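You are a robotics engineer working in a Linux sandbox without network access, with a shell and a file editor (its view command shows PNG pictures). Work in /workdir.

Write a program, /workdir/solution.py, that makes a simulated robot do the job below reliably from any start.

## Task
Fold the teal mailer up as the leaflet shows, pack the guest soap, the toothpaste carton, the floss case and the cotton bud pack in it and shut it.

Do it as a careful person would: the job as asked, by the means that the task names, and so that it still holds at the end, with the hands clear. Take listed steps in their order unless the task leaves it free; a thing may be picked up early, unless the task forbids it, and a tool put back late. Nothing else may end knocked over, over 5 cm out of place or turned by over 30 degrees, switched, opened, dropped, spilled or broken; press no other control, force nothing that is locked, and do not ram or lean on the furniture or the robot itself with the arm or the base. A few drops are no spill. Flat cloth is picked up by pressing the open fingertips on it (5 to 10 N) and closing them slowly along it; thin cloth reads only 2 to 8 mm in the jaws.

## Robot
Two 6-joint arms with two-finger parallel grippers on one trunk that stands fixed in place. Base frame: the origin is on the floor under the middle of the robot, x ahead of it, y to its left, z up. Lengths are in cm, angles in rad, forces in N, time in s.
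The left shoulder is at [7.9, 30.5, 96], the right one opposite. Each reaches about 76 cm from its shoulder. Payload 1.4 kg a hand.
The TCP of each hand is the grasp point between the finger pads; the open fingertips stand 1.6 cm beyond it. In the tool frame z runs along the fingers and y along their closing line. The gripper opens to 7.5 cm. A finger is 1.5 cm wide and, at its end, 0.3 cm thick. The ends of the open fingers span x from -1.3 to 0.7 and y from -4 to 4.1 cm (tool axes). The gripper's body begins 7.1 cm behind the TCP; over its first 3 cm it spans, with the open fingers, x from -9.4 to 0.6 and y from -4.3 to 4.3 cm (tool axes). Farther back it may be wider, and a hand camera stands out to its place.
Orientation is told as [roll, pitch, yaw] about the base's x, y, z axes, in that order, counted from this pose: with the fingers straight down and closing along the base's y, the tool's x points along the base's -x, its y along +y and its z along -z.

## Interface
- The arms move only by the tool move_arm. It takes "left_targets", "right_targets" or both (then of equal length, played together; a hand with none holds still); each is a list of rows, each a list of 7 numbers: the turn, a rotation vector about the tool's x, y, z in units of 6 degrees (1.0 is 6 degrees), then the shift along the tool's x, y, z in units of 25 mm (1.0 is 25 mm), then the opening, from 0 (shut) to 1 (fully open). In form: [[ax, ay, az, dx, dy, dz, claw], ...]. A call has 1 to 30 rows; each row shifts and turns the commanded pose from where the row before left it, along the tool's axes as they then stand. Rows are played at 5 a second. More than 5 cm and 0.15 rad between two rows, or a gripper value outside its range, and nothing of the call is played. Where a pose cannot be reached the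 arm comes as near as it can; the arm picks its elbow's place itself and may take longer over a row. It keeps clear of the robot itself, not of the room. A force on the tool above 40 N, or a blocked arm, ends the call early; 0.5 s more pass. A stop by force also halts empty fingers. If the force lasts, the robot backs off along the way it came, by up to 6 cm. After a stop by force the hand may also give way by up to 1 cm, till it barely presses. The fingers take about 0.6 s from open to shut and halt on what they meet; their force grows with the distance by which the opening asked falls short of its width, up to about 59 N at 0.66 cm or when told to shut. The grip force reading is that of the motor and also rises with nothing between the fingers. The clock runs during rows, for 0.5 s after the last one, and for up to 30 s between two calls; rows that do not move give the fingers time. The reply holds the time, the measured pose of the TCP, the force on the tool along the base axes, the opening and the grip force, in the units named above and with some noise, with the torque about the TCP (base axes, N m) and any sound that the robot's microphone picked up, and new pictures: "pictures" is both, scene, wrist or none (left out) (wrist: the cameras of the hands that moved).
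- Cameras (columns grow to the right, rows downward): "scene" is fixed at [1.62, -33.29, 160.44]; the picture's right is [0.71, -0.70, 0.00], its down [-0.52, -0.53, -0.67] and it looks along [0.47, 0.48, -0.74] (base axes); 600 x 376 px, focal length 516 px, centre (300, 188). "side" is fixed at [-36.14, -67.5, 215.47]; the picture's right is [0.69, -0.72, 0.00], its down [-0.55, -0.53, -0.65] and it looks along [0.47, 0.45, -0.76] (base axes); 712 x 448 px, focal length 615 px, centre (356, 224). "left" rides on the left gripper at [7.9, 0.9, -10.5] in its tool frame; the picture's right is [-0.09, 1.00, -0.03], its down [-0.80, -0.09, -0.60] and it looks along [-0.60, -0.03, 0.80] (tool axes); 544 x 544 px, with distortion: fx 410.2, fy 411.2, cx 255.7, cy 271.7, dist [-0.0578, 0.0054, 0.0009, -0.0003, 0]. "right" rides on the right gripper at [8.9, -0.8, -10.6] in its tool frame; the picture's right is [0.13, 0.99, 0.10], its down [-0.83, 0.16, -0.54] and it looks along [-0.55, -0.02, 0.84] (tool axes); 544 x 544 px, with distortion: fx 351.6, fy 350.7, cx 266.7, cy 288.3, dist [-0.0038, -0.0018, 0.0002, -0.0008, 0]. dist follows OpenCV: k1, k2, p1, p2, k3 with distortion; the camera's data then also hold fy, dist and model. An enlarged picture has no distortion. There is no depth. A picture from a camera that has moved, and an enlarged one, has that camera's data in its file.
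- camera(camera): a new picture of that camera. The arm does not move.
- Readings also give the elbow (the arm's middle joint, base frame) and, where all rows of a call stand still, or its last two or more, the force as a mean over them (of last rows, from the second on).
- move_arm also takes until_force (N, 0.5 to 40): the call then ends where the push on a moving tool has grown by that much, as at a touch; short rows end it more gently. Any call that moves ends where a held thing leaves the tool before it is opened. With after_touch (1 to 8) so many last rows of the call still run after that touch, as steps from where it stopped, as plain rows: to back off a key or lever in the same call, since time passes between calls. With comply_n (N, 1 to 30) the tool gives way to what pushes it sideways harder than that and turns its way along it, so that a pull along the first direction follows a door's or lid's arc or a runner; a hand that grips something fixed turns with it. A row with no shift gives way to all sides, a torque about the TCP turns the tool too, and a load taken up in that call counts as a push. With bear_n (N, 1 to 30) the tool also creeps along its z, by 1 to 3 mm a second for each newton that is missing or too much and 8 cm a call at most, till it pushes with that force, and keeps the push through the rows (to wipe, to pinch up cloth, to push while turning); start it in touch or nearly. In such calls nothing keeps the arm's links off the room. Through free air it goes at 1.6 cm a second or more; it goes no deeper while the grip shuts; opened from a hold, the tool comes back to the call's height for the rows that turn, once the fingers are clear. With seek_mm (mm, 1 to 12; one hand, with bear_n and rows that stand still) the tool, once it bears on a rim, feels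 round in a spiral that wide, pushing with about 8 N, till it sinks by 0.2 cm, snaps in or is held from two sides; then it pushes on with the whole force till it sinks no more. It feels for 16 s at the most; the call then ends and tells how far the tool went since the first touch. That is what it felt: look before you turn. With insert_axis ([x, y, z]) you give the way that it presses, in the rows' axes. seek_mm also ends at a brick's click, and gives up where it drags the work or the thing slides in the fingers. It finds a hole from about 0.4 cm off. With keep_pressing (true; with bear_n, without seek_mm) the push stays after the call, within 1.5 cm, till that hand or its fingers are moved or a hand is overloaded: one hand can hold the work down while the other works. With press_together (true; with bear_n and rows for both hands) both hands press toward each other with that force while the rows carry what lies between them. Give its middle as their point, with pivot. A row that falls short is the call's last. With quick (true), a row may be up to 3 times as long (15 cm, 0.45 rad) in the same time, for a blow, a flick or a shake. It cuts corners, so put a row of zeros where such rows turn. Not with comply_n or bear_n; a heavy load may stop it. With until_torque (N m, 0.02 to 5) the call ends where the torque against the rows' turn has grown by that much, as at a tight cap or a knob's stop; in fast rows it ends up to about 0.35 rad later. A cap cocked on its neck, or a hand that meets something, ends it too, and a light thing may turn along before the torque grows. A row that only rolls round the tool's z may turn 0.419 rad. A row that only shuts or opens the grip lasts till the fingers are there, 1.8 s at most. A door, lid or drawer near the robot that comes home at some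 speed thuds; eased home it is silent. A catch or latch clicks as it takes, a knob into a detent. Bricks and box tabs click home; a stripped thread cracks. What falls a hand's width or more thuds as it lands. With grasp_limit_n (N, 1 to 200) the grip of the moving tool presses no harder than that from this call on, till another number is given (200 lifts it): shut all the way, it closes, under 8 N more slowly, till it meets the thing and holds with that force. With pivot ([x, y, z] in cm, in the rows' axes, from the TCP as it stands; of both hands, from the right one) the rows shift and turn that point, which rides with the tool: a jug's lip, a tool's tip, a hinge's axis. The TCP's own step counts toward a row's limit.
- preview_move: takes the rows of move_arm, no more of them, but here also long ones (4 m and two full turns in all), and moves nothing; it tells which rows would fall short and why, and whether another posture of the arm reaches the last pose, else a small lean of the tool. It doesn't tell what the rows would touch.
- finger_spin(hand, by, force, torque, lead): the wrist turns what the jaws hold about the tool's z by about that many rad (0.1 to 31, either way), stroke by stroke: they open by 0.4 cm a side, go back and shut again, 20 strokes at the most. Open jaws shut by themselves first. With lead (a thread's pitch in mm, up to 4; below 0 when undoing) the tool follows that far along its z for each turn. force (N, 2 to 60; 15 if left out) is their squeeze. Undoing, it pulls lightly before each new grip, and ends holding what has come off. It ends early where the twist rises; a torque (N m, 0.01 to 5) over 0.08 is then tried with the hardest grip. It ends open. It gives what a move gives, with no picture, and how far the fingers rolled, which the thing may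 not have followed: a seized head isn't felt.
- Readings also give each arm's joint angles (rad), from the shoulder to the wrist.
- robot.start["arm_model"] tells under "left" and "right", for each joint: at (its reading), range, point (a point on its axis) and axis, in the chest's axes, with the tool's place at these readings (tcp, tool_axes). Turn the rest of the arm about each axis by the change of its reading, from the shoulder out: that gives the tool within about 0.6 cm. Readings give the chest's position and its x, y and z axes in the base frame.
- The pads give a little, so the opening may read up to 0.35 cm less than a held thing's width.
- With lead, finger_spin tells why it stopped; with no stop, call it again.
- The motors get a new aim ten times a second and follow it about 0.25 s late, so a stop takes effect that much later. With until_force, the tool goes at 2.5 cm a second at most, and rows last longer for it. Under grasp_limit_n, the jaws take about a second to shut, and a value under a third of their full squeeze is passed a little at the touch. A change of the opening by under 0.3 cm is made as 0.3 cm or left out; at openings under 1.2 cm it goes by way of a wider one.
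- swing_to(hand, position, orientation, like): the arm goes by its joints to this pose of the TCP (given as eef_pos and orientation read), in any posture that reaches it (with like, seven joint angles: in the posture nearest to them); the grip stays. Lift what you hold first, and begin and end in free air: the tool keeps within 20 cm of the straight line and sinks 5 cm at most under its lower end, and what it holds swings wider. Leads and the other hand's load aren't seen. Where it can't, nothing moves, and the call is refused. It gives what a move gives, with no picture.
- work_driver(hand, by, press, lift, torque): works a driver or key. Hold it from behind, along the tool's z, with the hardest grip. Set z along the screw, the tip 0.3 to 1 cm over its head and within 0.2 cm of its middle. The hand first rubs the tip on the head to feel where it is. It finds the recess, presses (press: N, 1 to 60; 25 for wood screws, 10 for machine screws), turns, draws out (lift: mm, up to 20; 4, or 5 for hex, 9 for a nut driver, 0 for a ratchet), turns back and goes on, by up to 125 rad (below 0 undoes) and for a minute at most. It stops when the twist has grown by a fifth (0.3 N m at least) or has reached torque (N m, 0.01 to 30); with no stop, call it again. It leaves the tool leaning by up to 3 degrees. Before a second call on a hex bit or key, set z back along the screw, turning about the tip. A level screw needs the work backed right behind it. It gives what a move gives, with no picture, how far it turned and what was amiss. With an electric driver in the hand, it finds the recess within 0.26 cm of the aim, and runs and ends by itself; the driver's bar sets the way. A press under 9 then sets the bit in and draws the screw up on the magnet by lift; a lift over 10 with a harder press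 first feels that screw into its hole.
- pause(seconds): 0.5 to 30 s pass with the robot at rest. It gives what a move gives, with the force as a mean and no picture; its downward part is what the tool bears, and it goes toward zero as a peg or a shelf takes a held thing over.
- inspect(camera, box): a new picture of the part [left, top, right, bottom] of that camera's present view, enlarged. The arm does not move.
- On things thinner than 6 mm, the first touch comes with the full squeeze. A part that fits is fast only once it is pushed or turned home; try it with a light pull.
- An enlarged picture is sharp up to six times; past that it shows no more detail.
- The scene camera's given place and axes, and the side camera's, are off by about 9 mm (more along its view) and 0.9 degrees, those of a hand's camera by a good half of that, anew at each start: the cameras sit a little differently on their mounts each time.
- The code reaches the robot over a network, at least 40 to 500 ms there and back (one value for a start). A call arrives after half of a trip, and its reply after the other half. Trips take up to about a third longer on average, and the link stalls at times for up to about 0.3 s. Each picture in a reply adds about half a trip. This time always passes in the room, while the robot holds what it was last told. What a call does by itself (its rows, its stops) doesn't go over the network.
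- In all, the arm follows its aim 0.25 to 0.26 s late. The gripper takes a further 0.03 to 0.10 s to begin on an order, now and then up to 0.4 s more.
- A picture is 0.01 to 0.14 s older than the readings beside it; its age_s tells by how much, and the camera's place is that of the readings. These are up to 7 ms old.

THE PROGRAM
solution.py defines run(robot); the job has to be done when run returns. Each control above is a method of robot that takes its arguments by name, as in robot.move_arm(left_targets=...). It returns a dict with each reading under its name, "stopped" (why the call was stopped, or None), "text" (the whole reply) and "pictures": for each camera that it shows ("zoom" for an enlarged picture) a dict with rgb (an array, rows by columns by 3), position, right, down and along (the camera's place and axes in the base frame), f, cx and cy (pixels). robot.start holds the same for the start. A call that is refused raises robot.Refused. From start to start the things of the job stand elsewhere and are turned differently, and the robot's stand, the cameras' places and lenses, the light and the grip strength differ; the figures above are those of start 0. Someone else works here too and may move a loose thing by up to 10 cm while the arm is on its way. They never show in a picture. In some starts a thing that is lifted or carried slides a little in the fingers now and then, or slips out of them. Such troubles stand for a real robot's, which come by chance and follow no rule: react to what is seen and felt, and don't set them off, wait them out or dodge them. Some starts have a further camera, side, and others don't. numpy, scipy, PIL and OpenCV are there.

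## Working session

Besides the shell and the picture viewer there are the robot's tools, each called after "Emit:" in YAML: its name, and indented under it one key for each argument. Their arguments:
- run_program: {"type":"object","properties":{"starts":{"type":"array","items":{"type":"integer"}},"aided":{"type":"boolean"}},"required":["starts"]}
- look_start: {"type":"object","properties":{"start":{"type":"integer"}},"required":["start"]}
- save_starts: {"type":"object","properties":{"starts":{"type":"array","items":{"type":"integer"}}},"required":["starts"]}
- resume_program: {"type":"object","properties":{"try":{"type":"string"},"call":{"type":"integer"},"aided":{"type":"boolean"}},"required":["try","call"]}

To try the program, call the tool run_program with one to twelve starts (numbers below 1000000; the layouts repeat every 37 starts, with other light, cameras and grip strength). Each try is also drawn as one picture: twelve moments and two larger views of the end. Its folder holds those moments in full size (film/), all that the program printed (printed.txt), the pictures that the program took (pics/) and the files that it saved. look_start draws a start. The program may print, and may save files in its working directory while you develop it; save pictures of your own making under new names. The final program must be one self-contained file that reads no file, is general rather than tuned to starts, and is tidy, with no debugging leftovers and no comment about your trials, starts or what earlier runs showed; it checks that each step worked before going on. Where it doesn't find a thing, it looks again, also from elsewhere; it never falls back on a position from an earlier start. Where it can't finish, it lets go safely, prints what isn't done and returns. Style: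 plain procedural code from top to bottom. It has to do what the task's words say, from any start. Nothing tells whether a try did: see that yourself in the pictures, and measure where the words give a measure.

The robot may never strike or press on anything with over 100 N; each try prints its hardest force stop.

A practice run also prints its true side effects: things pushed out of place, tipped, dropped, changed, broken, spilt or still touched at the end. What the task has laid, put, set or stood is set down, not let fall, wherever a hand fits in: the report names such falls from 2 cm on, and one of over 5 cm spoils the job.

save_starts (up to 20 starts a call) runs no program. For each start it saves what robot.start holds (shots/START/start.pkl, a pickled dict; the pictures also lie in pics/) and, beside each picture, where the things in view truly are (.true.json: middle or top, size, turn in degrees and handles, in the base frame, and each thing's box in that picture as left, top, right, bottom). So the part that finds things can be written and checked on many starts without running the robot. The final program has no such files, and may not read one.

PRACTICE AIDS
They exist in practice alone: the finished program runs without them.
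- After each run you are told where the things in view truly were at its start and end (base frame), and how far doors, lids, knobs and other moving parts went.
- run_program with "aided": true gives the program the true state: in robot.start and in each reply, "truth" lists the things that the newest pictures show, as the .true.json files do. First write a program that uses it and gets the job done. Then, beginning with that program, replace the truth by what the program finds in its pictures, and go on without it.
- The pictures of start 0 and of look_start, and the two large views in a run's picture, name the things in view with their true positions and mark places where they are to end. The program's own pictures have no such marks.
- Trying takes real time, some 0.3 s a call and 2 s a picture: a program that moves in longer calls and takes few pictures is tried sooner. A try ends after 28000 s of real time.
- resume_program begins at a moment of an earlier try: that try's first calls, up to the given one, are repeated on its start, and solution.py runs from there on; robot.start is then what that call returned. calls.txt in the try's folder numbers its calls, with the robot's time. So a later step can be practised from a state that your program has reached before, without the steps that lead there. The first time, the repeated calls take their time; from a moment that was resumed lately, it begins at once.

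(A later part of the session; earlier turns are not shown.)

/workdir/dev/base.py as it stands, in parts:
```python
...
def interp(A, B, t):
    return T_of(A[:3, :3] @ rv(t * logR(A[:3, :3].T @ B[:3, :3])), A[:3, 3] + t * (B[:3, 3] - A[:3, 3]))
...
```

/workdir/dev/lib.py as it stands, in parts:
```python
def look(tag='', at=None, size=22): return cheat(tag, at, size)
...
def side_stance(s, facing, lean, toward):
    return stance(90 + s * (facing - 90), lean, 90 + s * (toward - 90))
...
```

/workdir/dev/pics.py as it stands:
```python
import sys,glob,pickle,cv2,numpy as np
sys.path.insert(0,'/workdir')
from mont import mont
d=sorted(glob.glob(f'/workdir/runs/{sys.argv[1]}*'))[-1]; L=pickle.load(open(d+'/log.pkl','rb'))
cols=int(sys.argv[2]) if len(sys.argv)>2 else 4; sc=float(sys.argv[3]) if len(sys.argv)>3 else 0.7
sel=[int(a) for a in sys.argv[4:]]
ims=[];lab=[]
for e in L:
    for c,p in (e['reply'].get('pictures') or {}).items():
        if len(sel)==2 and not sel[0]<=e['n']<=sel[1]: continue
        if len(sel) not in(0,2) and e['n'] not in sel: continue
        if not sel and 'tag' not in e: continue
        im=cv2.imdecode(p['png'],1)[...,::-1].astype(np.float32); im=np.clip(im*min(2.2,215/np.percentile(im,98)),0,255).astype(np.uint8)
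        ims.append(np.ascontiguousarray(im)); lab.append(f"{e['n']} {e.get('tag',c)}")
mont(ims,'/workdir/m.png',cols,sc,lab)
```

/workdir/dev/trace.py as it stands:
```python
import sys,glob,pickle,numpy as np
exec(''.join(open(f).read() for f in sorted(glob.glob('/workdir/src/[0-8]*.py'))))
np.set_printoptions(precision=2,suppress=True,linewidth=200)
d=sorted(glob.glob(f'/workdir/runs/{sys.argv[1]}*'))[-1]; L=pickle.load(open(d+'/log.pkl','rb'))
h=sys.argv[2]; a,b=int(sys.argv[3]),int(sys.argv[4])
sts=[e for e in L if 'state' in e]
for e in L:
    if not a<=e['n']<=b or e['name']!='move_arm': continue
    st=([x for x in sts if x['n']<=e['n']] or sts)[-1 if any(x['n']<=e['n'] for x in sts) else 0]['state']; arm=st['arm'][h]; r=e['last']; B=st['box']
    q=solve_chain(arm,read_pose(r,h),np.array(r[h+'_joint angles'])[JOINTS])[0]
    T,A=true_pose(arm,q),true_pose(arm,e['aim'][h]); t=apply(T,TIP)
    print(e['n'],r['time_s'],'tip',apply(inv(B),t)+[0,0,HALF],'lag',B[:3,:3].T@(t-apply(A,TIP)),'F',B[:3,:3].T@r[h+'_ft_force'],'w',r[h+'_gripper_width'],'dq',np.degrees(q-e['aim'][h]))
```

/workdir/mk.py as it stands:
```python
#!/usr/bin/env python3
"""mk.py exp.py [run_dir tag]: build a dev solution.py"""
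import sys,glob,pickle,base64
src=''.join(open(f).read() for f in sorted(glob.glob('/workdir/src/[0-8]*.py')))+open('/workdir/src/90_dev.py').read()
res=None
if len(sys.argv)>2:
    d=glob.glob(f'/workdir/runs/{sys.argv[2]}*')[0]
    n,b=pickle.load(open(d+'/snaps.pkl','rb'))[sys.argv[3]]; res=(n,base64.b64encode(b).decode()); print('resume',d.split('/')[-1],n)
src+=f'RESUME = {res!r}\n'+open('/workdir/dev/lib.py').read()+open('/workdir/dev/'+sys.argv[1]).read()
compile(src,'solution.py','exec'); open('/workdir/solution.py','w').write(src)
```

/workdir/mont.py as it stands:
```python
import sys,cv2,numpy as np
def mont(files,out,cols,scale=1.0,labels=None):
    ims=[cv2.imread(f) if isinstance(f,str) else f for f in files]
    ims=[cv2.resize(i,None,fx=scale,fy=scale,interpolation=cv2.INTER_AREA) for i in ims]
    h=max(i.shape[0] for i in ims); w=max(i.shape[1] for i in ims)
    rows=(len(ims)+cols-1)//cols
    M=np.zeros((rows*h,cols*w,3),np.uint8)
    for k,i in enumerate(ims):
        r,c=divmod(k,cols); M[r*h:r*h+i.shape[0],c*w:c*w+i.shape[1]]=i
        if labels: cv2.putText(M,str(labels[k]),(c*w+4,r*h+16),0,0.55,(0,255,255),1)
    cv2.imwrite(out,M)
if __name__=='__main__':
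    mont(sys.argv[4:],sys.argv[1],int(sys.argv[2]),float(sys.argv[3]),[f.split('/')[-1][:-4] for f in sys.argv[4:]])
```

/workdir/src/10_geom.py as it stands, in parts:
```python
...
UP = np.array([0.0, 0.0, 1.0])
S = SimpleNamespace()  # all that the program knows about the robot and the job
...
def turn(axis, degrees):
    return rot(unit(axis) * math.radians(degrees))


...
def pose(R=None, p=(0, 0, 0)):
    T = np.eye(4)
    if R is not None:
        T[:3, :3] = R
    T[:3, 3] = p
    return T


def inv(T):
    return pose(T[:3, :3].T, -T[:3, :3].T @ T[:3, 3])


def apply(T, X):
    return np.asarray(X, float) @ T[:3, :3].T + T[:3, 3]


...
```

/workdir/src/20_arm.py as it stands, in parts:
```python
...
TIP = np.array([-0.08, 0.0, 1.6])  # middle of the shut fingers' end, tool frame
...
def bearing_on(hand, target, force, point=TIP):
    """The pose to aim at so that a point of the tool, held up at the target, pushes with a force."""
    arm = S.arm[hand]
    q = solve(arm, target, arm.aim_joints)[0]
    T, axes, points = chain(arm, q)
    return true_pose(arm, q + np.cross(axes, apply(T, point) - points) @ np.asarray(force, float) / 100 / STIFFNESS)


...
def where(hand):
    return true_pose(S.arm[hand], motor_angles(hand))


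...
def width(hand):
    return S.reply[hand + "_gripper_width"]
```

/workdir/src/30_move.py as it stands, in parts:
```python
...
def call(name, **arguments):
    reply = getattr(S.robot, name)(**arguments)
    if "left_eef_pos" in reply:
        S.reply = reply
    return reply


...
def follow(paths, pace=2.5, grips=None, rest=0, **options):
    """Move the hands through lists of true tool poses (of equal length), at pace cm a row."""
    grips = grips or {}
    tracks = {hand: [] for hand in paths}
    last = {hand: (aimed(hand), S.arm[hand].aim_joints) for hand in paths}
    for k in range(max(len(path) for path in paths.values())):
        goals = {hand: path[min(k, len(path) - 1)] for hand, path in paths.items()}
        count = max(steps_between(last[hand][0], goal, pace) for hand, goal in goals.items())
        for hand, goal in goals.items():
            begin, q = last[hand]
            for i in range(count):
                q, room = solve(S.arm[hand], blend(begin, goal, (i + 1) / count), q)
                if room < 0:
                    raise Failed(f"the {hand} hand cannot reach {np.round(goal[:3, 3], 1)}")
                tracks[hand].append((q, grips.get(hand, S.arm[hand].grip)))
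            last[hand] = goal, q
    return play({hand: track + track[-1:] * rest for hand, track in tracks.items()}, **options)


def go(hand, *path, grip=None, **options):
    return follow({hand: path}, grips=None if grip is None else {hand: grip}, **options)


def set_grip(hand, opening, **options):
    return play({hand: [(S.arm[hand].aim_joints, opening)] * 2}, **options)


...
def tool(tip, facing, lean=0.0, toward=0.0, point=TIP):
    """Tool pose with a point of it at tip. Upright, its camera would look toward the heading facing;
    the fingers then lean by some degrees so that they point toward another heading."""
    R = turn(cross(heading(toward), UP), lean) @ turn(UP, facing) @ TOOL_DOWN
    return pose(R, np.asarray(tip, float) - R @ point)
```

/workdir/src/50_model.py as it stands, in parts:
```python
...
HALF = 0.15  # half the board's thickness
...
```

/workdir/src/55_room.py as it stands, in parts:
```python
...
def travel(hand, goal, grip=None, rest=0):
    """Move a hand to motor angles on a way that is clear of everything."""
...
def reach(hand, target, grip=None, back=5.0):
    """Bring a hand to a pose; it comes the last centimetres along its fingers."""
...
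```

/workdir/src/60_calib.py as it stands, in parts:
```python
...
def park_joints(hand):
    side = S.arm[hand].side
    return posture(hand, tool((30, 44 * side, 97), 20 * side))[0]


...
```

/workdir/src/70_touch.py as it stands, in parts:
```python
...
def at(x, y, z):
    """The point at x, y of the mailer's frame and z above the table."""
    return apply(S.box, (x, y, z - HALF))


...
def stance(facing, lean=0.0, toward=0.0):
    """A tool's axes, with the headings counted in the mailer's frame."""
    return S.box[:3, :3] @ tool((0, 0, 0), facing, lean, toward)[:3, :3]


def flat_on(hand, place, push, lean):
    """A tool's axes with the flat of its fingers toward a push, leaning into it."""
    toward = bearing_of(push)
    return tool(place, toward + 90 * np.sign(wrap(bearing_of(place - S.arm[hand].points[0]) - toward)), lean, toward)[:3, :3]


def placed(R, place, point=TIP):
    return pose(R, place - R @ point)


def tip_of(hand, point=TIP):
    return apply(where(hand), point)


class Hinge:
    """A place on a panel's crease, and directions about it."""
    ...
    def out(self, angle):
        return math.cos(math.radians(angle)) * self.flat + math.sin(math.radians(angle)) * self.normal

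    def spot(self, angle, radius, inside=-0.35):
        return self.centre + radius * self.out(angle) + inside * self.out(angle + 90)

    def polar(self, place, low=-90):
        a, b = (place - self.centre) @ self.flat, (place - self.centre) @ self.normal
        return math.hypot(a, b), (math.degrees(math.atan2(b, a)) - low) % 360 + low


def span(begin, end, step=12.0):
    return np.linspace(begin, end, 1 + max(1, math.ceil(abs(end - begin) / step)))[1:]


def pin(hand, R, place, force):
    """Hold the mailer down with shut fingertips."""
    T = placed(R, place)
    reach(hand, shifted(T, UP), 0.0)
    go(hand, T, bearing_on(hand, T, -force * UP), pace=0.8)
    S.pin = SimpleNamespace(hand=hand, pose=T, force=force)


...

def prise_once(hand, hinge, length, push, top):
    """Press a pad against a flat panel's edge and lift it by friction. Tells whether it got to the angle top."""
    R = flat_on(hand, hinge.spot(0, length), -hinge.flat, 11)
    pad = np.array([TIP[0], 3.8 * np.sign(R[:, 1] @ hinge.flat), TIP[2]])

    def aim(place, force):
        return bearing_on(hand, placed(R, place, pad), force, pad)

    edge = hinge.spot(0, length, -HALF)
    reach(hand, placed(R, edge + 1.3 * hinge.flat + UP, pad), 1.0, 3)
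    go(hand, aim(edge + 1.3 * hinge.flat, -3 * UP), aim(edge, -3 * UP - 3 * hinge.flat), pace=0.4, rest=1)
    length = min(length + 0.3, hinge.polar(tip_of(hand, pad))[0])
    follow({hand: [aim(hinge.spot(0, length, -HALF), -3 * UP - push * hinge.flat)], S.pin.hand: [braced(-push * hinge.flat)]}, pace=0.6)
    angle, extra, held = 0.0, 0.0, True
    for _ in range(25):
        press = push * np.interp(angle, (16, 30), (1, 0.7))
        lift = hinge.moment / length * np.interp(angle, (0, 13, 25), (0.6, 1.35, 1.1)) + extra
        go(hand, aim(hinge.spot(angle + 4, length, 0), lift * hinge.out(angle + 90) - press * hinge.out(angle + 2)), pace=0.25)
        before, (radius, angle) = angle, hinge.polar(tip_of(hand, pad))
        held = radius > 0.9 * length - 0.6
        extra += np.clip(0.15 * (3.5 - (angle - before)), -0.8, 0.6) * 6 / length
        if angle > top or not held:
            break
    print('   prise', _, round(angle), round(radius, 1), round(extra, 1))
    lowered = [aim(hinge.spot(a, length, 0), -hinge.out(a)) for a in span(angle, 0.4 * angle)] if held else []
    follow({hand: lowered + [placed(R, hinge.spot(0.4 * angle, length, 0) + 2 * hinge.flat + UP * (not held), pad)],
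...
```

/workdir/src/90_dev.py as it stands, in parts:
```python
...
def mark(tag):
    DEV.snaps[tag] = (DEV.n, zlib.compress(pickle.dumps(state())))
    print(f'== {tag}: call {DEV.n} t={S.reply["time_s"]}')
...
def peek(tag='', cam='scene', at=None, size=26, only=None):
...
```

Emit:
resume_program:
  try: "031_start12"
  call: 233
  aided: true

```text
start 12: the program ran to its end; ended at 492 s after 36 calls; force stops 0; side effects: kit box is still touched; picture: runs/033_start12/film.png
truly, at the start (base frame, cm): teal mailer middle [43.4, -0.2, 73.6], turned -156.0 degrees; guest soap middle [31.8, -34.0, 74.5], turned 145.0 degrees; teal mailer inside top [43.6, -0.6, 73.8], turned -156.0 degrees; toothpaste carton middle [44.9, 27.2, 74.5], turned 177.0 degrees; floss case middle [40.2, -30.4, 74.3], turned -172.0 degrees; cotton bud pack middle [28.5, 38.1, 74.4], turned 172.0 degrees; teal mailer right front ear middle [28.3, 2.8, 73.6], turned to -0.0 degrees (shut 90.0, open 0.0); teal mailer front wall middle [39.8, 8.0, 73.6], turned to 0.0 degrees (shut 90.0, open 0.0); teal mailer right back ear middle [35.4, -13.3, 73.6], turned to 0.0 degrees (shut 90.0, open 0.0); teal mailer right wall top middle [28.0, -6.9, 73.6], turned to 0.0 degrees (shut 90.0, open 0.0); teal mailer right outer wall middle [31.1, -5.6, 73.6], turned to -0.0 degrees (shut 90.0, open 0.0); teal mailer right inner wall middle [25.0, -8.3, 73.6], turned to 0.0 degrees (shut 90.0, open 0.0); teal mailer right lid wing middle [40.1, -21.1, 73.6], turned to 0.0 degrees (shut 90.0, open 0.0); teal mailer back wall middle [47.0, -8.4, 73.6], turned to -0.0 degrees (shut 90.0, open 0.0); teal mailer left front ear middle [51.4, 13.0, 73.6], turned to -0.0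 degrees (shut 90.0, open 0.0); teal mailer lid middle [50.5, -16.4, 73.6], turned to -0.0 degrees (shut 90.0, open 0.0)
truly, at the end (base frame, cm): teal mailer middle [41.4, 0.3, 73.6], turned -90.0 degrees; guest soap middle [31.8, -34.0, 74.5], turned 145.0 degrees; teal mailer inside top [41.8, 0.3, 73.8], turned -90.0 degrees; toothpaste carton middle [44.9, 27.2, 74.5], turned 177.0 degrees; floss case middle [40.2, -30.4, 74.3], turned -172.0 degrees; cotton bud pack middle [28.5, 38.1, 74.4], turned 172.0 degrees; teal mailer right inner wall middle [41.5, -19.8, 73.7], turned to 0.0 degrees (shut 90.0, open 0.0); teal mailer left outer wall middle [41.4, 13.7, 73.6], turned to 0.3 degrees (shut 90.0, open 0.0); teal mailer front wall middle [34.8, 0.3, 76.6], turned to 77.1 degrees (shut 90.0, open 0.0); teal mailer back wall middle [48.4, 0.4, 76.5], turned to 69.7 degrees (shut 90.0, open 0.0); teal mailer right wall top middle [41.5, -16.5, 73.7], turned to -0.1 degrees (shut 90.0, open 0.0); teal mailer left front ear middle [34.8, 12.9, 76.5], turned to -1.0 degrees (shut 90.0, open 0.0); teal mailer left back ear middle [48.3, 13.0, 76.3], turned to -1.2 degrees (shut 90.0, open 0.0); teal mailer left wall top middle [41.3, 17.1, 73.7], turned to -0.0 degrees (shut 90.0, open 0.0); teal mailer right outer wall middle [41.5, -13.1, 73.7], turned to 0.6 degrees (shut 90.0, open 0.0); teal mailer right front ear middle [37.5, -9.6, 77.1], turned to 90.5 degrees (shut 90.0, open 0.0)
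truly, parts that move: teal mailer right front ear turns from 90 (shut) to 0 (open) degrees: -0 at the start, -5.7 to 159.2 on the way, 90.5 at the end; teal mailer front wall turns from 90 (shut) to 0 (open) degrees: 0 at the start, 0 to 137.5 on the way, 77.1 at the end; teal mailer right back ear turns from 90 (shut) to 0 (open) degrees: 0 at the start, -2.7 to 162 on the way, 92 at the end; teal mailer right wall top turns from 90 (shut) to 0 (open) degrees: 0 at the start, -0.1 to 10 on the way, -0.1 at the end; teal mailer right outer wall turns from 90 (shut) to 0 (open) degrees: -0 at the start, -0 to 7.7 on the way, 0.6 at the end; teal mailer right inner wall turns from 90 (shut) to 0 (open) degrees: 0 at the start, 0 to 9.4 on the way, 0 at the end; teal mailer right lid wing turns from 90 (shut) to 0 (open) degrees: 0 at the start, 0 to 0.1 on the way, 0.1 at the end; teal mailer back wall turns from 90 (shut) to 0 (open) degrees: -0 at the start, -0 to 135.8 on the way, 69.7 at the end
[234] start ([41.3, 0.3, 73.6], -90.0, 0) {}
    l body-front 2.5 mate 42.0 room 0.93
   short -3 [  4.7 156.3] [ 1.9 -1.2 -0.1]
[243] over ([41.3, 0.3, 73.6], -90.0, 0) {'right back ear': 162.0, 'back': 69.6, 'front': 81.5}
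[246] right back ear ([41.3, 0.3, 73.6], -90.0, 0) {'front': 81.5, 'right back ear': 92.0, 'back': 69.6}
   short -4 [  4.4 157.2] [0.8 1.4 0.5]
[252] over ([41.4, 0.3, 73.6], -90.0, 0) {'right front ear': 159.2, 'front': 77.4, 'right back ear': 92.0, 'back': 69.7}
[255] right front ear ([41.4, 0.3, 73.6], -90.0, 0) {'right front ear': 90.5, 'front': 77.1, 'back': 69.7, 'right back ear': 92.0}
== ears: call 255 t=469.5
   prise 6 24 10.8 0.0
[269] prised ([41.4, 0.3, 73.6], -90.0, 0) {'front': 77.1, 'back': 69.7, 'right front ear': 90.5}
== prised: call 269 t=491.9
```

```bash
cd /workdir && python3 dev/trace.py 033 right 257 268 | cut -c1-100
```

```text
257 474.5 tip [20.67  0.08  1.98] lag [-0.07  0.09  0.25] F [ 0.3 -0.1  0. ] w 7.51 dq [ 0.06 -0.42 
258 477.7 tip [19.6  -0.09  0.88] lag [ 1.6  -0.01  0.45] F [ 2.2 -0.6  3.5] w 7.51 dq [-0.93 -1.   
259 479.1 tip [19.16 -0.12  0.89] lag [ 2.52 -0.12  0.08] F [ 5.5 -1.6  2.1] w 7.51 dq [-1.07 -0.8  
260 481.3 tip [19.14 -0.09  1.48] lag [ 2.67 -0.31 -1.07] F [ 4.7 -0.1 -0.6] w 7.51 dq [-1.11  0.66 
261 482.5 tip [19.09 -0.1   2.  ] lag [ 2.68 -0.31 -1.13] F [4.3 0.6 0.3] w 7.51 dq [-1.13  0.56  0.
262 483.7 tip [19.03 -0.12  2.57] lag [ 2.7  -0.32 -1.09] F [4.8 0.3 0. ] w 7.51 dq [-1.16  0.48  0.
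263 484.9 tip [18.92 -0.09  3.21] lag [ 2.71 -0.29 -1.02] F [ 5.3  0.5 -0.2] w 7.51 dq [-1.21  0.48 
264 486.1 tip [18.76 -0.1   3.94] lag [ 2.71 -0.28 -0.91] F [ 4.4 -1.3 -0.8] w 7.51 dq [-1.21  0.37 
265 487.3 tip [18.42 -0.11  4.71] lag [ 2.6  -0.28 -0.85] F [ 4.4 -3.1  1. ] w 7.51 dq [-1.17  0.29 
266 488.4 tip [16.45 -0.45  5.6 ] lag [ 0.77 -0.6  -0.64] F [0.  0.3 0.4] w 7.51 dq [-0.06  0.34  0.
267 490.7 tip [21.11  0.06  4.3 ] lag [-0.31  0.06  0.22] F [-0.8  1.1  0.3] w 7.51 dq [ 0.32 -0.18 
268 491.9 tip [21.57 -0.15  6.82] lag [-0.12 -0.2  -0.42] F [-1.2 -1.  -0.5] w 7.51 dq [ 0.18  0.68 
```

```bash
cd /workdir && python3 - <<'E'
s=open('src/30_move.py').read()
s=s.replace('''    """Move the hands through lists of true tool poses (of equal length), at pace cm a row."""''','''    """Move the hands through lists of true tool poses at pace cm a row. grips holds an opening, or one for each pose."""''')
s=s.replace('''            begin, q = last[hand]
''','''            begin, q = last[hand]
            openings = np.atleast_1d(grips.get(hand, S.arm[hand].grip))
''')
s=s.replace("tracks[hand].append((q, grips.get(hand, S.arm[hand].grip)))","tracks[hand].append((q, np.interp(k - 1 + (i + 1) / count, range(len(openings)), openings)))")
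open('src/30_move.py','w').write(s)
s=open('src/70_touch.py').read()
s=s.replace("def prise_once(hand, hinge, length, push, top):","def prise_once(hand, hinge, length, push, top, creases=1):")
s=s.replace("        press = push * np.interp(angle, (16, 30), (1, 0.7))\n","").replace("- press * hinge.out(angle + 2)","- push * hinge.out(angle + 2)").replace("np.interp(angle, (0, 13, 25), (0.6, 1.35, 1.1))","np.interp(angle / creases, (0, 13, 25), (0.6, 1.35, 1.1))")
open('src/70_touch.py','w').write(s)
E
cat >> dev/lib.py <<'E'
def roll_step(hand, s, phi, y=-0.5, r=4.0):
    """pose, opening"""
    e = lambda a: np.array([s * math.cos(math.radians(a)), 0, math.sin(math.radians(a))])
    alpha = min(90, phi - 18); beta = np.interp(phi - alpha, (18, 110, 180), (12, 80, 90))
    p = np.array([s * 10.33, y, 0]) + 6.09 * e(alpha) + 0.68 * e(alpha + beta) + r * e(phi) - HALF * e(phi + 90)
    lean = np.interp(phi, (110, 180, 225, 262), (48, 32, 16, 0)); fwd = np.interp(phi, (60, 150, 230), (0, 18, 25))
    R = S.box[:3, :3] @ turn((0, 1, 0), s * lean) @ tool((0, 0, 0), 90, fwd, 90)[:3, :3]
    gap = max(0, 10.48 + np.interp(phi, (110, 130, 165, 190), (-2, 0.9, 0.9, 0)) - s * p[0]) / math.cos(math.radians(lean)) if phi > 110 else 0
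    point = np.array([TIP[0], s * gap / 2, TIP[2]])
    force = np.interp(phi, (100, 115), (1.4, 3.0)) * e(phi + 90) + np.interp(phi, (180, 225, 270), (0, 5, 8)) * e(180)
    return bearing_on(hand, placed(R, apply(S.box, p), point), S.box[:3, :3] @ force, point), min(1, gap / 7.5), point
def roll(hand, s, a, b):
    steps = [roll_step(hand, s, phi) for phi in span(a, b, 8)]
    go(hand, *[x[0] for x in steps], grip=[x[1] for x in steps], pace=0.8, rest=1)
    print('   phi', b, 'pad', apply(inv(S.box), tip_of(hand, steps[-1][2])), 'F', force(hand), 'w', width(hand))
def slide_under(hand, hinge, length, depth, R):
    point = TIP
    reach(hand, placed(R, hinge.spot(0, length + 1.3, 1.0)), 0.0, 2)
    go(hand, *[bearing_on(hand, placed(R, hinge.spot(0, r, 0)), -f * UP - g * hinge.flat) for r, f, g in ((length + 1.3, 2.5, 0), (length, 2.5, 2), (length - depth, 0.5, 3))], pace=0.5, rest=1)
    print('   under', np.round(hinge.polar(tip_of(hand)), 1), force(hand))
E
cat > dev/x19.py <<'E'
def main(robot):
    hand, s = 'right', 1; L = lambda t: (look(t, at=(11, 0, 4), size=12), peek(t, 'left'))
    prise_once(hand, Hinge('right rim', 0), 6.74, 10, 38, 2); look('prised', at=(17, 0, 2), size=12, ); mark('prised')
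    slide_under(hand, Hinge('right outer', -0.5), 12.83, 1.6, side_stance(s, 90, 48, 180)); look('under', at=(17, 0, 2), size=12)
    a = 30
    for b in (108, 150, 185, 225, 250, 270):
        roll(hand, s, a, b); L(str(b)); a = b; mark(str(b))
    set_grip(hand, 0.0, grasp_limit_n=20); print(width(hand)); L('shut'); mark('shut')
    go(hand, where(hand)); set_grip(hand, 0.5); L('open')
E
./mk.py x19.py 033 ears
```

```text
resume 033_start12 255
```

Emit:
resume_program:
  try: "033_start12"
  call: 255
  aided: true

```text
start 12: the program ran to its end; ended at 526 s after 49 calls; force stops 0; side effects: kit box is still touched; kit box right side is still touched; kit box right inner is still touched; picture: runs/034_start12/film.png
truly, at the start (base frame, cm): teal mailer middle [43.4, -0.2, 73.6], turned -156.0 degrees; guest soap middle [31.8, -34.0, 74.5], turned 145.0 degrees; teal mailer inside top [43.6, -0.6, 73.8], turned -156.0 degrees; toothpaste carton middle [44.9, 27.2, 74.5], turned 177.0 degrees; floss case middle [40.2, -30.4, 74.3], turned -172.0 degrees; cotton bud pack middle [28.5, 38.1, 74.4], turned 172.0 degrees; teal mailer right front ear middle [28.3, 2.8, 73.6], turned to -0.0 degrees (shut 90.0, open 0.0); teal mailer front wall middle [39.8, 8.0, 73.6], turned to 0.0 degrees (shut 90.0, open 0.0); teal mailer right back ear middle [35.4, -13.3, 73.6], turned to 0.0 degrees (shut 90.0, open 0.0); teal mailer right wall top middle [28.0, -6.9, 73.6], turned to 0.0 degrees (shut 90.0, open 0.0); teal mailer right outer wall middle [31.1, -5.6, 73.6], turned to -0.0 degrees (shut 90.0, open 0.0); teal mailer right inner wall middle [25.0, -8.3, 73.6], turned to 0.0 degrees (shut 90.0, open 0.0); teal mailer right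 lid wing middle [40.1, -21.1, 73.6], turned to 0.0 degrees (shut 90.0, open 0.0); teal mailer back wall middle [47.0, -8.4, 73.6], turned to -0.0 degrees (shut 90.0, open 0.0); teal mailer left front ear middle [51.4, 13.0, 73.6], turned to -0.0 degrees (shut 90.0, open 0.0); teal mailer lid middle [50.5, -16.4, 73.6], turned to -0.0 degrees (shut 90.0, open 0.0)
truly, at the end (base frame, cm): teal mailer middle [41.6, 0.4, 73.6], turned -89.0 degrees; guest soap middle [31.8, -34.0, 74.5], turned 145.0 degrees; teal mailer inside top [42.0, 0.4, 73.8], turned -89.0 degrees; toothpaste carton middle [44.9, 27.2, 74.5], turned 177.0 degrees; floss case middle [40.2, -30.4, 74.3], turned -172.0 degrees; cotton bud pack middle [28.5, 38.1, 74.4], turned 172.0 degrees; teal mailer right inner wall middle [41.7, -7.3, 78.5], turned to 102.3 degrees (shut 90.0, open 0.0); teal mailer right wall top middle [41.7, -9.9, 80.1], turned to 26.3 degrees (shut 90.0, open 0.0); teal mailer right outer wall middle [41.7, -10.0, 76.7], turned to 89.0 degrees (shut 90.0, open 0.0); teal mailer right front ear middle [37.6, -9.6, 77.1], turned to 90.5 degrees (shut 90.0, open 0.0); teal mailer right back ear middle [46.0, -9.5, 77.2], turned to 89.2 degrees (shut 90.0, open 0.0); teal mailer left outer wall middle [41.4, 13.8, 73.6], turned to 0.3 degrees (shut 90.0, open 0.0); teal mailer front wall middle [34.9, 0.3, 76.6], turned to 75.9 degrees (shut 90.0, open 0.0); teal mailer back wall middle [48.4, 0.5, 76.5], turned to 71.6 degrees (shut 90.0, open 0.0); teal mailer left front ear middle [34.7, 12.9, 76.4], turned to -1.0 degrees (shut 90.0, open 0.0); teal mailer left back ear middle [48.2, 13.1, 76.4], turned to -1.2 degrees (shut 90.0, open 0.0)
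truly, parts that move: teal mailer right front ear turns from 90 (shut) to 0 (open) degrees: -0 at the start, -1.1 to 159.2 on the way, 90.5 at the end; teal mailer front wall turns from 90 (shut) to 0 (open) degrees: 0 at the start, 0 to 81.5 on the way, 75.9 at the end; teal mailer right back ear turns from 90 (shut) to 0 (open) degrees: 0 at the start, -1.2 to 162 on the way, 89.2 at the end; teal mailer right wall top turns from 90 (shut) to 0 (open) degrees: 0 at the start, -0.6 to 46.5 on the way, 26.3 at the end; teal mailer right outer wall turns from 90 (shut) to 0 (open) degrees: -0 at the start, -0 to 94 on the way, 89 at the end; teal mailer right inner wall turns from 90 (shut) to 0 (open) degrees: 0 at the start, 0 to 110.4 on the way, 102.3 at the end; teal mailer right lid wing turns from 90 (shut) to 0 (open) degrees: 0 at the start, 0 to 0.1 on the way, 0.1 at the end; teal mailer back wall turns from 90 (shut) to 0 (open) degrees: -0 at the start, -0 to 76.9 on the way, 71.6 at the end
 w 5.75
[287] 185 ([41.4, 0.3, 73.6], -90.0, 0) {'right rim': 46.5, 'right inner': 48.9, 'right outer': 94.0, 'right front ear': 107.9, 'right back ear': 105.4, 'front': 77.0, 'back': 69.9}
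[288] 185 ([41.4, 0.3, 73.6], -90.0, 0) {'right rim': 46.5, 'right inner': 48.9, 'right outer': 94.0, 'right front ear': 107.9, 'right back ear': 105.4, 'front': 77.0, 'back': 69.9}
== 185: call 288 t=514.4
   phi 225 pad [ 6.5  -0.65  4.76] F [ 6.2 -4.6 12.8] w 4.05
[290] 225 ([41.4, 0.3, 73.6], -90.0, 0) {'right rim': 21.0, 'right inner': 101.6, 'right outer': 92.3, 'right front ear': 98.6, 'right back ear': 95.9, 'front': 75.9, 'back': 69.5}
[291] 225 ([41.4, 0.3, 73.6], -90.0, 0) {'right rim': 21.1, 'right inner': 101.6, 'right outer': 92.3, 'right front ear': 98.6, 'right back ear': 95.9, 'front': 75.9, 'back': 69.5}
== 225: call 291 t=517.3
   phi 250 pad [ 7.5  -0.62  4.38] F [11.5 -5.4 15.1] w 3.35
[293] 250 ([41.4, 0.3, 73.6], -90.0, 0) {'right inner': 110.3, 'right rim': 20.9, 'right outer': 89.8, 'right front ear': 90.5, 'right back ear': 89.5, 'front': 75.9, 'back': 69.9}
[294] 250 ([41.4, 0.3, 73.6], -90.0, 0) {'right inner': 110.2, 'right rim': 21.0, 'right outer': 89.7, 'right front ear': 90.5, 'right back ear': 89.5, 'front': 75.9, 'back': 69.9}
== 250: call 294 t=519.7
   phi 270 pad [ 8.1  -0.43  4.29] F [ 9.2 -5.  11.6] w 3.29
[296] 270 ([41.5, 0.4, 73.6], -89.0, 0) {'right inner': 110.4, 'right rim': 22.2, 'right outer': 89.9, 'right front ear': 90.5, 'right back ear': 89.8, 'front': 75.9, 'back': 70.5}
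[297] 270 ([41.5, 0.4, 73.6], -89.0, 0) {'right inner': 110.3, 'right rim': 22.3, 'right outer': 89.8, 'right front ear': 90.5, 'right back ear': 89.7, 'front': 75.9, 'back': 70.5}
== 270: call 297 t=521.4
3.54
[299] shut ([41.6, 0.4, 73.6], -89.0, 0) {'right inner': 106.9, 'right rim': 22.4, 'right outer': 91.4, 'right front ear': 94.4, 'right back ear': 93.5, 'front': 75.9, 'back': 71.0}
[300] shut ([41.6, 0.4, 73.6], -89.0, 0) {'right inner': 106.9, 'right rim': 22.3, 'right outer': 91.4, 'right front ear': 94.8, 'right back ear': 93.7, 'front': 75.9, 'back': 71.0}
== shut: call 300 t=522.8
[303] open ([41.6, 0.4, 73.6], -89.0, 0) {'right inner': 102.3, 'right rim': 26.4, 'right outer': 89.0, 'right front ear': 90.5, 'right back ear': 89.2, 'front': 75.9, 'back': 71.5}
[304] open ([41.6, 0.4, 73.6], -89.0, 0) {'right inner': 102.3, 'right rim': 26.4, 'right outer': 89.0, 'right front ear': 90.5, 'right back ear': 89.2, 'front': 75.9, 'back': 71.6}
```

```bash
cd /workdir && sed 's/right /r/g; s/([^)]*) //' runs/034*/printed.txt | grep -v == | head -22| cut -c1-200; python3 dev/pics.py 034 4 0.6
```

```text
   prise 12 39 6.4 0.9
[275] prised {'rinner': 7.6, 'front': 77.1, 'back': 69.7, 'rfront ear': 90.5}
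   under [12.3  0.6] [11.1  0.7  4.8]
[279] under {'rinner': 7.5, 'front': 77.1, 'back': 69.7, 'rfront ear': 90.5}
   phi 108 pad [ 8.93 -0.71 10.43] F [ 0.6  2.5 -1.1] w 0.0
[281] 108 {'rinner': 15.5, 'rrim': 7.0, 'front': 77.1, 'router': 91.0, 'rfront ear': 93.2, 'rback ear': 92.1, 'back': 69.7}
[282] 108 {'rinner': 15.5, 'rrim': 7.0, 'front': 77.1, 'router': 91.0, 'rfront ear': 93.2, 'rback ear': 92.1, 'back': 69.7}
   phi 150 pad [ 6.08 -0.72  8.72] F [-0.7 -0.4  2. ] w 6.37
[284] 150 {'rrim': 35.1, 'rinner': 25.7, 'router': 93.8, 'rfront ear': 107.6, 'rback ear': 102.0, 'front': 77.1, 'back': 69.7}
[285] 150 {'rrim': 35.1, 'rinner': 25.7, 'router': 93.8, 'rfront ear': 107.6, 'rback ear': 102.0, 'front': 77.1, 'back': 69.7}
   phi 185 pad [ 5.75 -0.73  6.23] F [ 0.5 -1.   3.6] w 5.75
[287] 185 {'rrim': 46.5, 'rinner': 48.9, 'router': 94.0, 'rfront ear': 107.9, 'rback ear': 105.4, 'front': 77.0, 'back': 69.9}
[288] 185 {'rrim': 46.5, 'rinner': 48.9, 'router': 94.0, 'rfront ear': 107.9, 'rback ear': 105.4, 'front': 77.0, 'back': 69.9}
   phi 225 pad [ 6.5  -0.65  4.76] F [ 6.2 -4.6 12.8] w 4.05
[290] 225 {'rrim': 21.0, 'rinner': 101.6, 'router': 92.3, 'rfront ear': 98.6, 'rback ear': 95.9, 'front': 75.9, 'back': 69.5}
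[291] 225 {'rrim': 21.1, 'rinner': 101.6, 'router': 92.3, 'rfront ear': 98.6, 'rback ear': 95.9, 'front': 75.9, 'back': 69.5}
   phi 250 pad [ 7.5  -0.62  4.38] F [11.5 -5.4 15.1] w 3.35
[293] 250 {'rinner': 110.3, 'rrim': 20.9, 'router': 89.8, 'rfront ear': 90.5, 'rback ear': 89.5, 'front': 75.9, 'back': 69.9}
[294] 250 {'rinner': 110.2, 'rrim': 21.0, 'router': 89.7, 'rfront ear': 90.5, 'rback ear': 89.5, 'front': 75.9, 'back': 69.9}
   phi 270 pad [ 8.1  -0.43  4.29] F [ 9.2 -5.  11.6] w 3.29
[296] 270 {'rinner': 110.4, 'rrim': 22.2, 'router': 89.9, 'rfront ear': 90.5, 'rback ear': 89.8, 'front': 75.9, 'back': 70.5}
[297] 270 {'rinner': 110.3, 'rrim': 22.3, 'router': 89.8, 'rfront ear': 90.5, 'rback ear': 89.7, 'front': 75.9, 'back': 70.5}
```

View /workdir/m.png

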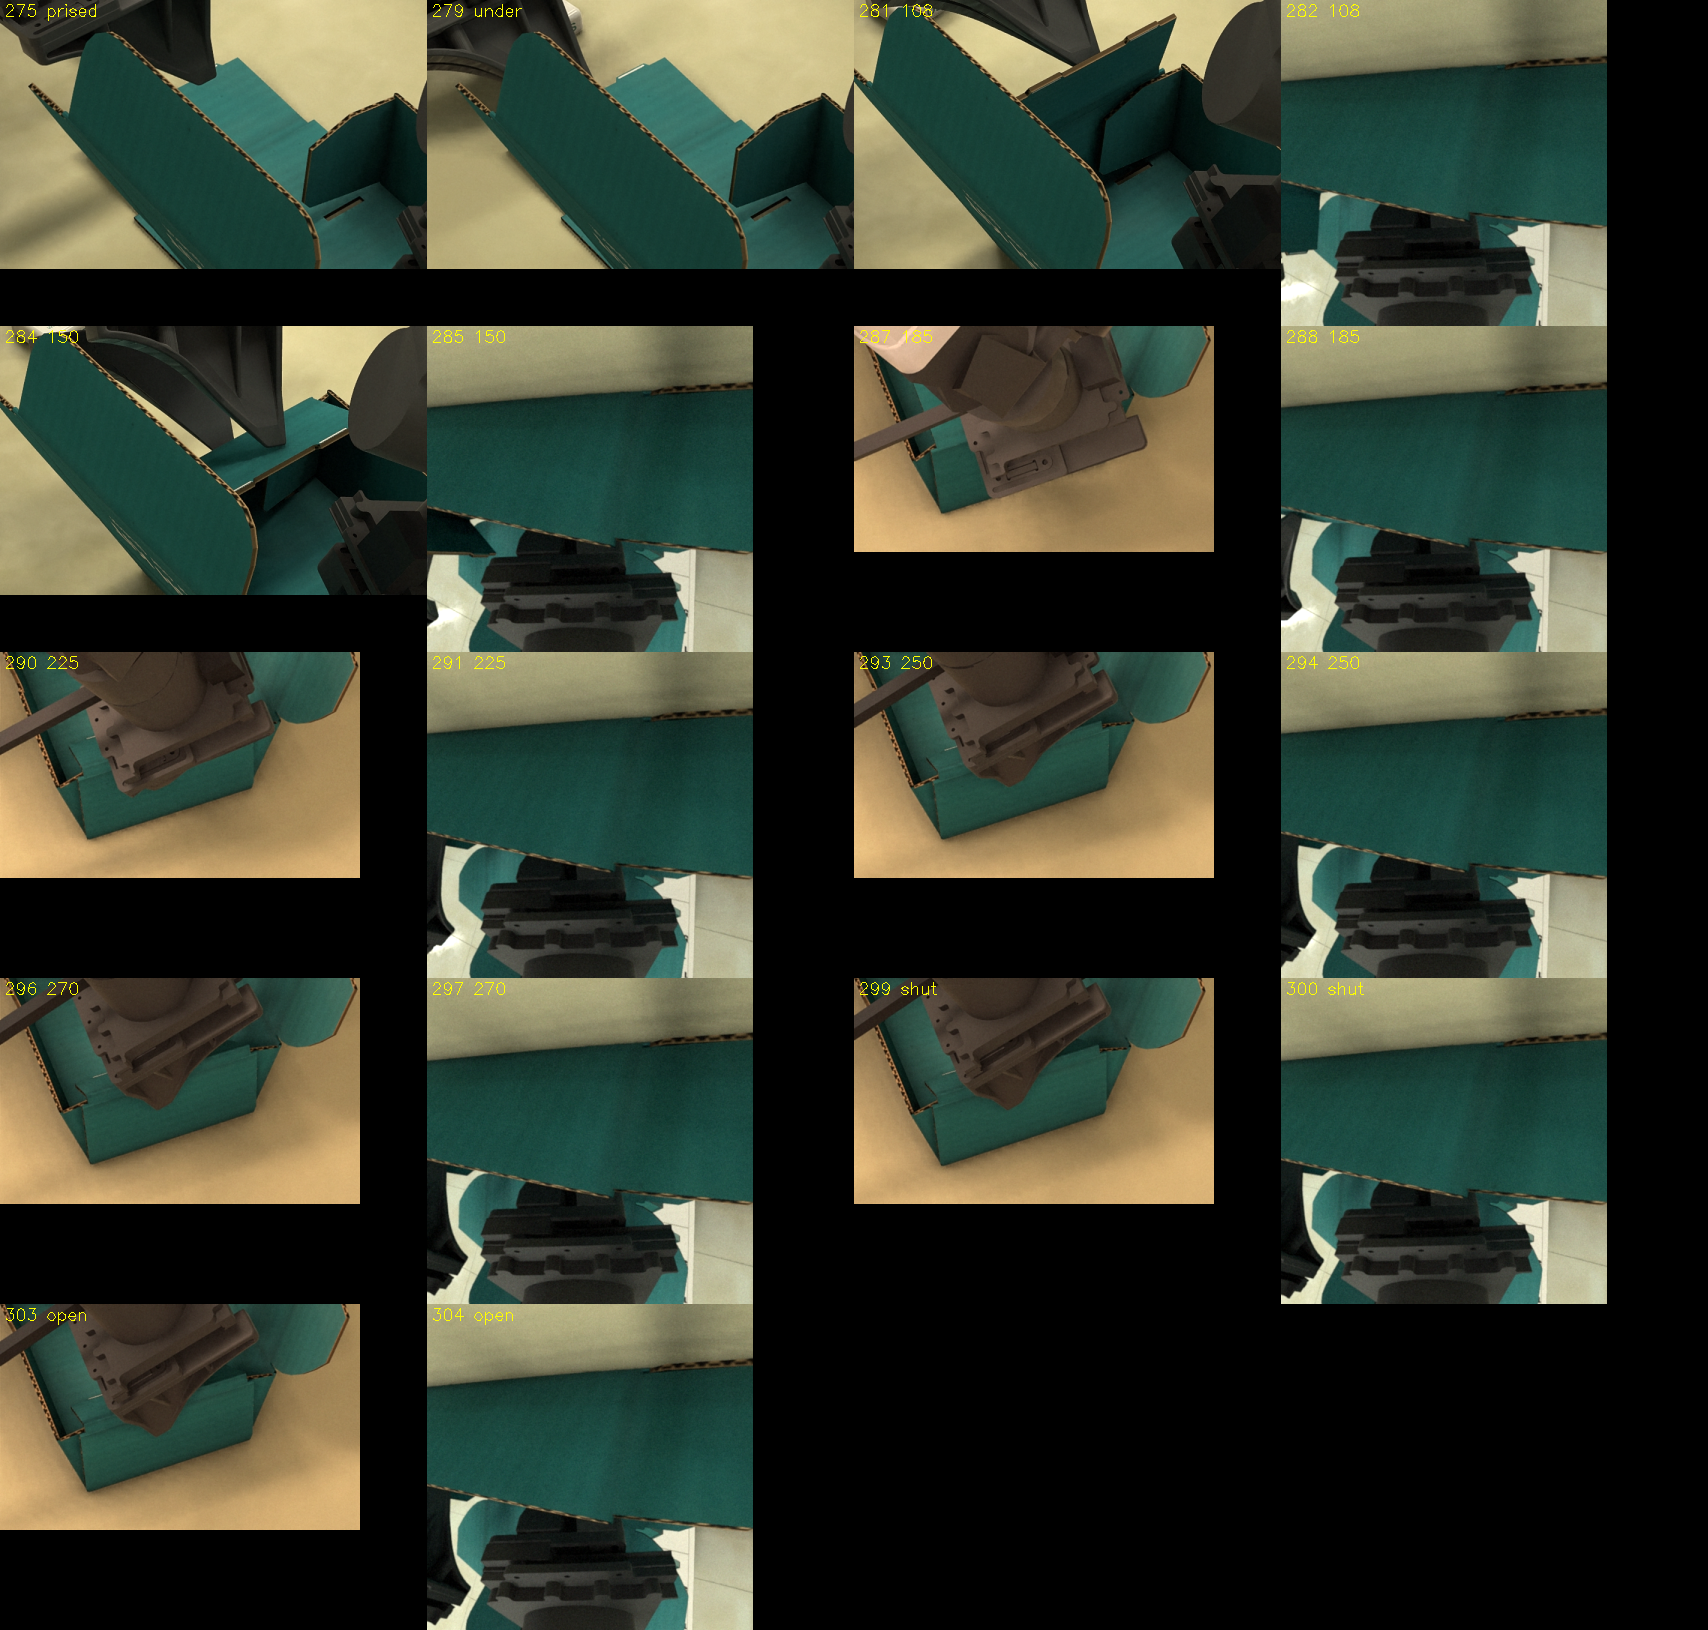

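```bash
cd /workdir && cat > dev/x20.py <<'E'
def main(robot):
    look('start'); travel('left', park_joints('left'))
    pin('right', stance(190, 35, 192), at(5.5, 1.0, 0.45), 23)
    hand, name = 'left', 'front'
    hinge = Hinge(name, 1.5); L = hinge.length; R = flat_on(hand, hinge.spot(0, 4), -hinge.flat, 48)
    a0 = S.angles[name]; z = 0.6
    reach(hand, placed(R, hinge.spot(0, L + 1.2, z)), 0.0, 2); go(hand, placed(R, hinge.spot(0, L - 0.7, z)), pace=0.8)
    aim = lambda a, f, steep=0: bearing_on(hand, placed(R, hinge.spot(a, 4.7)), f * (hinge.out(a + 90) - steep * hinge.out(a)))
    go(hand, *[aim(a, 5) for a in span(a0, 135)], pace=0.7); a = 135
    for f in (6, 9, 12, 16, 20):
        go(hand, aim(a + 4, f, 0.3), pace=0.7, rest=2); look(f'f{f}', at=(0, -3, 2), size=18); a = S.angles['front']; print(force(hand), hinge.polar(tip_of(hand)))
    go(hand, aim(a, 0), *[aim(b, 0) for b in span(a, 65)], pace=1.2); look('rest')
    go(hand, *[aim(b, 4) for b in span(65, 135)], aim(a, 20, 0.3), pace=0.7); look('again'); call('pause', seconds=30); look('held')
    go(hand, aim(a, 0), *[aim(b, 0) for b in span(a, 65)], pace=1.2); look('rest'); call('pause', seconds=30); look('later')
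E
./mk.py x20.py 027 back
```

```text
resume 027_start12 193
```

Emit:
resume_program:
  try: "027_start12"
  call: 193
  aided: true

```text
start 12: the program ran to its end; ended at 426 s after 29 calls; force stops 0; side effects: kit box is still touched; picture: runs/035_start12/film.png
truly, at the start (base frame, cm): teal mailer middle [43.4, -0.2, 73.6], turned -156.0 degrees; guest soap middle [31.8, -34.0, 74.5], turned 145.0 degrees; teal mailer inside top [43.6, -0.6, 73.8], turned -156.0 degrees; toothpaste carton middle [44.9, 27.2, 74.5], turned 177.0 degrees; floss case middle [40.2, -30.4, 74.3], turned -172.0 degrees; cotton bud pack middle [28.5, 38.1, 74.4], turned 172.0 degrees; teal mailer right front ear middle [28.3, 2.8, 73.6], turned to -0.0 degrees (shut 90.0, open 0.0); teal mailer front wall middle [39.8, 8.0, 73.6], turned to 0.0 degrees (shut 90.0, open 0.0); teal mailer right back ear middle [35.4, -13.3, 73.6], turned to 0.0 degrees (shut 90.0, open 0.0); teal mailer right wall top middle [28.0, -6.9, 73.6], turned to 0.0 degrees (shut 90.0, open 0.0); teal mailer right outer wall middle [31.1, -5.6, 73.6], turned to -0.0 degrees (shut 90.0, open 0.0); teal mailer right inner wall middle [25.0, -8.3, 73.6], turned to 0.0 degrees (shut 90.0, open 0.0); teal mailer right lid wing middle [40.1, -21.1, 73.6], turned to 0.0 degrees (shut 90.0, open 0.0); teal mailer back wall middle [47.0, -8.4, 73.6], turned to -0.0 degrees (shut 90.0, open 0.0); teal mailer left front ear middle [51.4, 13.0, 73.6], turned to -0.0 degrees (shut 90.0, open 0.0); teal mailer lid middle [50.5, -16.4, 73.6], turned to -0.0 degrees (shut 90.0, open 0.0)
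truly, at the end (base frame, cm): teal mailer middle [41.0, 3.4, 73.6], turned 175.0 degrees; guest soap middle [31.8, -34.0, 74.5], turned 145.0 degrees; teal mailer inside top [41.0, 3.0, 73.8], turned 175.0 degrees; toothpaste carton middle [44.9, 27.2, 74.5], turned 177.0 degrees; floss case middle [40.2, -30.4, 74.3], turned -172.0 degrees; cotton bud pack middle [28.5, 38.1, 74.4], turned 172.0 degrees; teal mailer front wall middle [41.7, 11.7, 75.3], turned to 34.0 degrees (shut 90.0, open 0.0); teal mailer right outer wall middle [27.7, 4.5, 73.6], turned to 0.0 degrees (shut 90.0, open 0.0); teal mailer right back ear middle [27.9, -2.2, 76.4], turned to -1.2 degrees (shut 90.0, open 0.0); teal mailer back wall middle [40.4, -3.3, 76.6], turned to 75.4 degrees (shut 90.0, open 0.0); teal mailer right wall top middle [24.3, 4.8, 73.6], turned to -0.0 degrees (shut 90.0, open 0.0); teal mailer right front ear middle [29.2, 12.7, 75.3], turned to 0.0 degrees (shut 90.0, open 0.0); teal mailer right inner wall middle [21.0, 5.1, 73.6], turned to -0.0 degrees (shut 90.0, open 0.0); teal mailer right lid wing middle [28.8, -4.5, 85.2], turned to 0.1 degrees (shut 90.0, open 0.0); teal mailer lid middle [40.3, -5.4, 85.1], turned to 0.7 degrees (shut 90.0, open 0.0); teal mailer left front ear middle [54.3, 10.6, 75.3], turned to 0.0 degrees (shut 90.0, open 0.0)
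truly, parts that move: teal mailer right front ear turns from 90 (shut) to 0 (open) degrees: -0 at the start, -0 to -0 on the way, 0 at the end; teal mailer front wall turns from 90 (shut) to 0 (open) degrees: 0 at the start, 0 to 67.1 on the way, 34 at the end; teal mailer right back ear turns from 90 (shut) to 0 (open) degrees: 0 at the start, -2.7 to 0.1 on the way, -1.2 at the end; teal mailer right wall top turns from 90 (shut) to 0 (open) degrees: 0 at the start, 0 to 0 on the way, -0 at the end; teal mailer right outer wall turns from 90 (shut) to 0 (open) degrees: -0 at the start, -0 to 0.1 on the way, 0 at the end; teal mailer right inner wall turns from 90 (shut) to 0 (open) degrees: 0 at the start, 0 to 0 on the way, -0 at the end; teal mailer right lid wing turns from 90 (shut) to 0 (open) degrees: 0 at the start, 0 to 0.1 on the way, 0.1 at the end; teal mailer back wall turns from 90 (shut) to 0 (open) degrees: -0 at the start, -0 to 135.8 on the way, 75.4 at the end
[194] start ([40.5, 6.6, 73.6], -175.0, 0) {'front': 18.9, 'flap': 42.8, 'back': 78.5}
  !! 198 None ["row 13 (row 13: the arm would meet the robot's body; short by 0.5 cm and 0.017 rad)"]
[204] f6 ([41.0, 3.3, 73.6], 175.0, 0) {'front': 61.9, 'back': 75.5}
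[-0.21 -3.33  0.3 ] (2.234701471701865, 139.38076153902728)
[206] f9 ([41.0, 3.4, 73.6], 175.0, 0) {'front': 57.8, 'back': 75.4}
[ 0.05 -1.7  -3.  ] (4.565546116762357, 82.93866101650798)
[208] f12 ([41.0, 3.4, 73.6], 175.0, 0) {'front': 67.1, 'back': 75.4}
[ 0.66 -2.95 -0.8 ] (5.519551832462369, 89.80678174888521)
[210] f16 ([41.0, 3.4, 73.6], 175.0, 0) {'front': 34.0, 'back': 75.4}
[-0.52  0.16  0.3 ] (7.570957112897886, 106.43412860453566)
[212] f20 ([41.0, 3.4, 73.6], 175.0, 0) {'back': 75.4, 'front': 34.0}
[ 0.03 -0.3   0.9 ] (10.698682105338397, 99.2924733211168)
[214] rest ([41.0, 3.4, 73.6], 175.0, 0) {'front': 34.0, 'back': 75.4}
[216] again ([41.0, 3.4, 73.6], 175.0, 0) {'back': 75.4, 'front': 34.0}
[218] held ([41.0, 3.4, 73.6], 175.0, 0) {'back': 75.4, 'front': 34.0}
[220] rest ([41.0, 3.4, 73.6], 175.0, 0) {'front': 34.0, 'back': 75.4}
[222] later ([41.0, 3.4, 73.6], 175.0, 0) {'front': 34.0, 'back': 75.4}
```

```bash
cd /workdir && sed -i 's/stance(190, 35, 192), at(5.5, 1.0/stance(185, 20, 190), at(5.5, 1.0/' dev/x20.py && ./mk.py x20.py 027 back
```

```text
resume 027_start12 193
```

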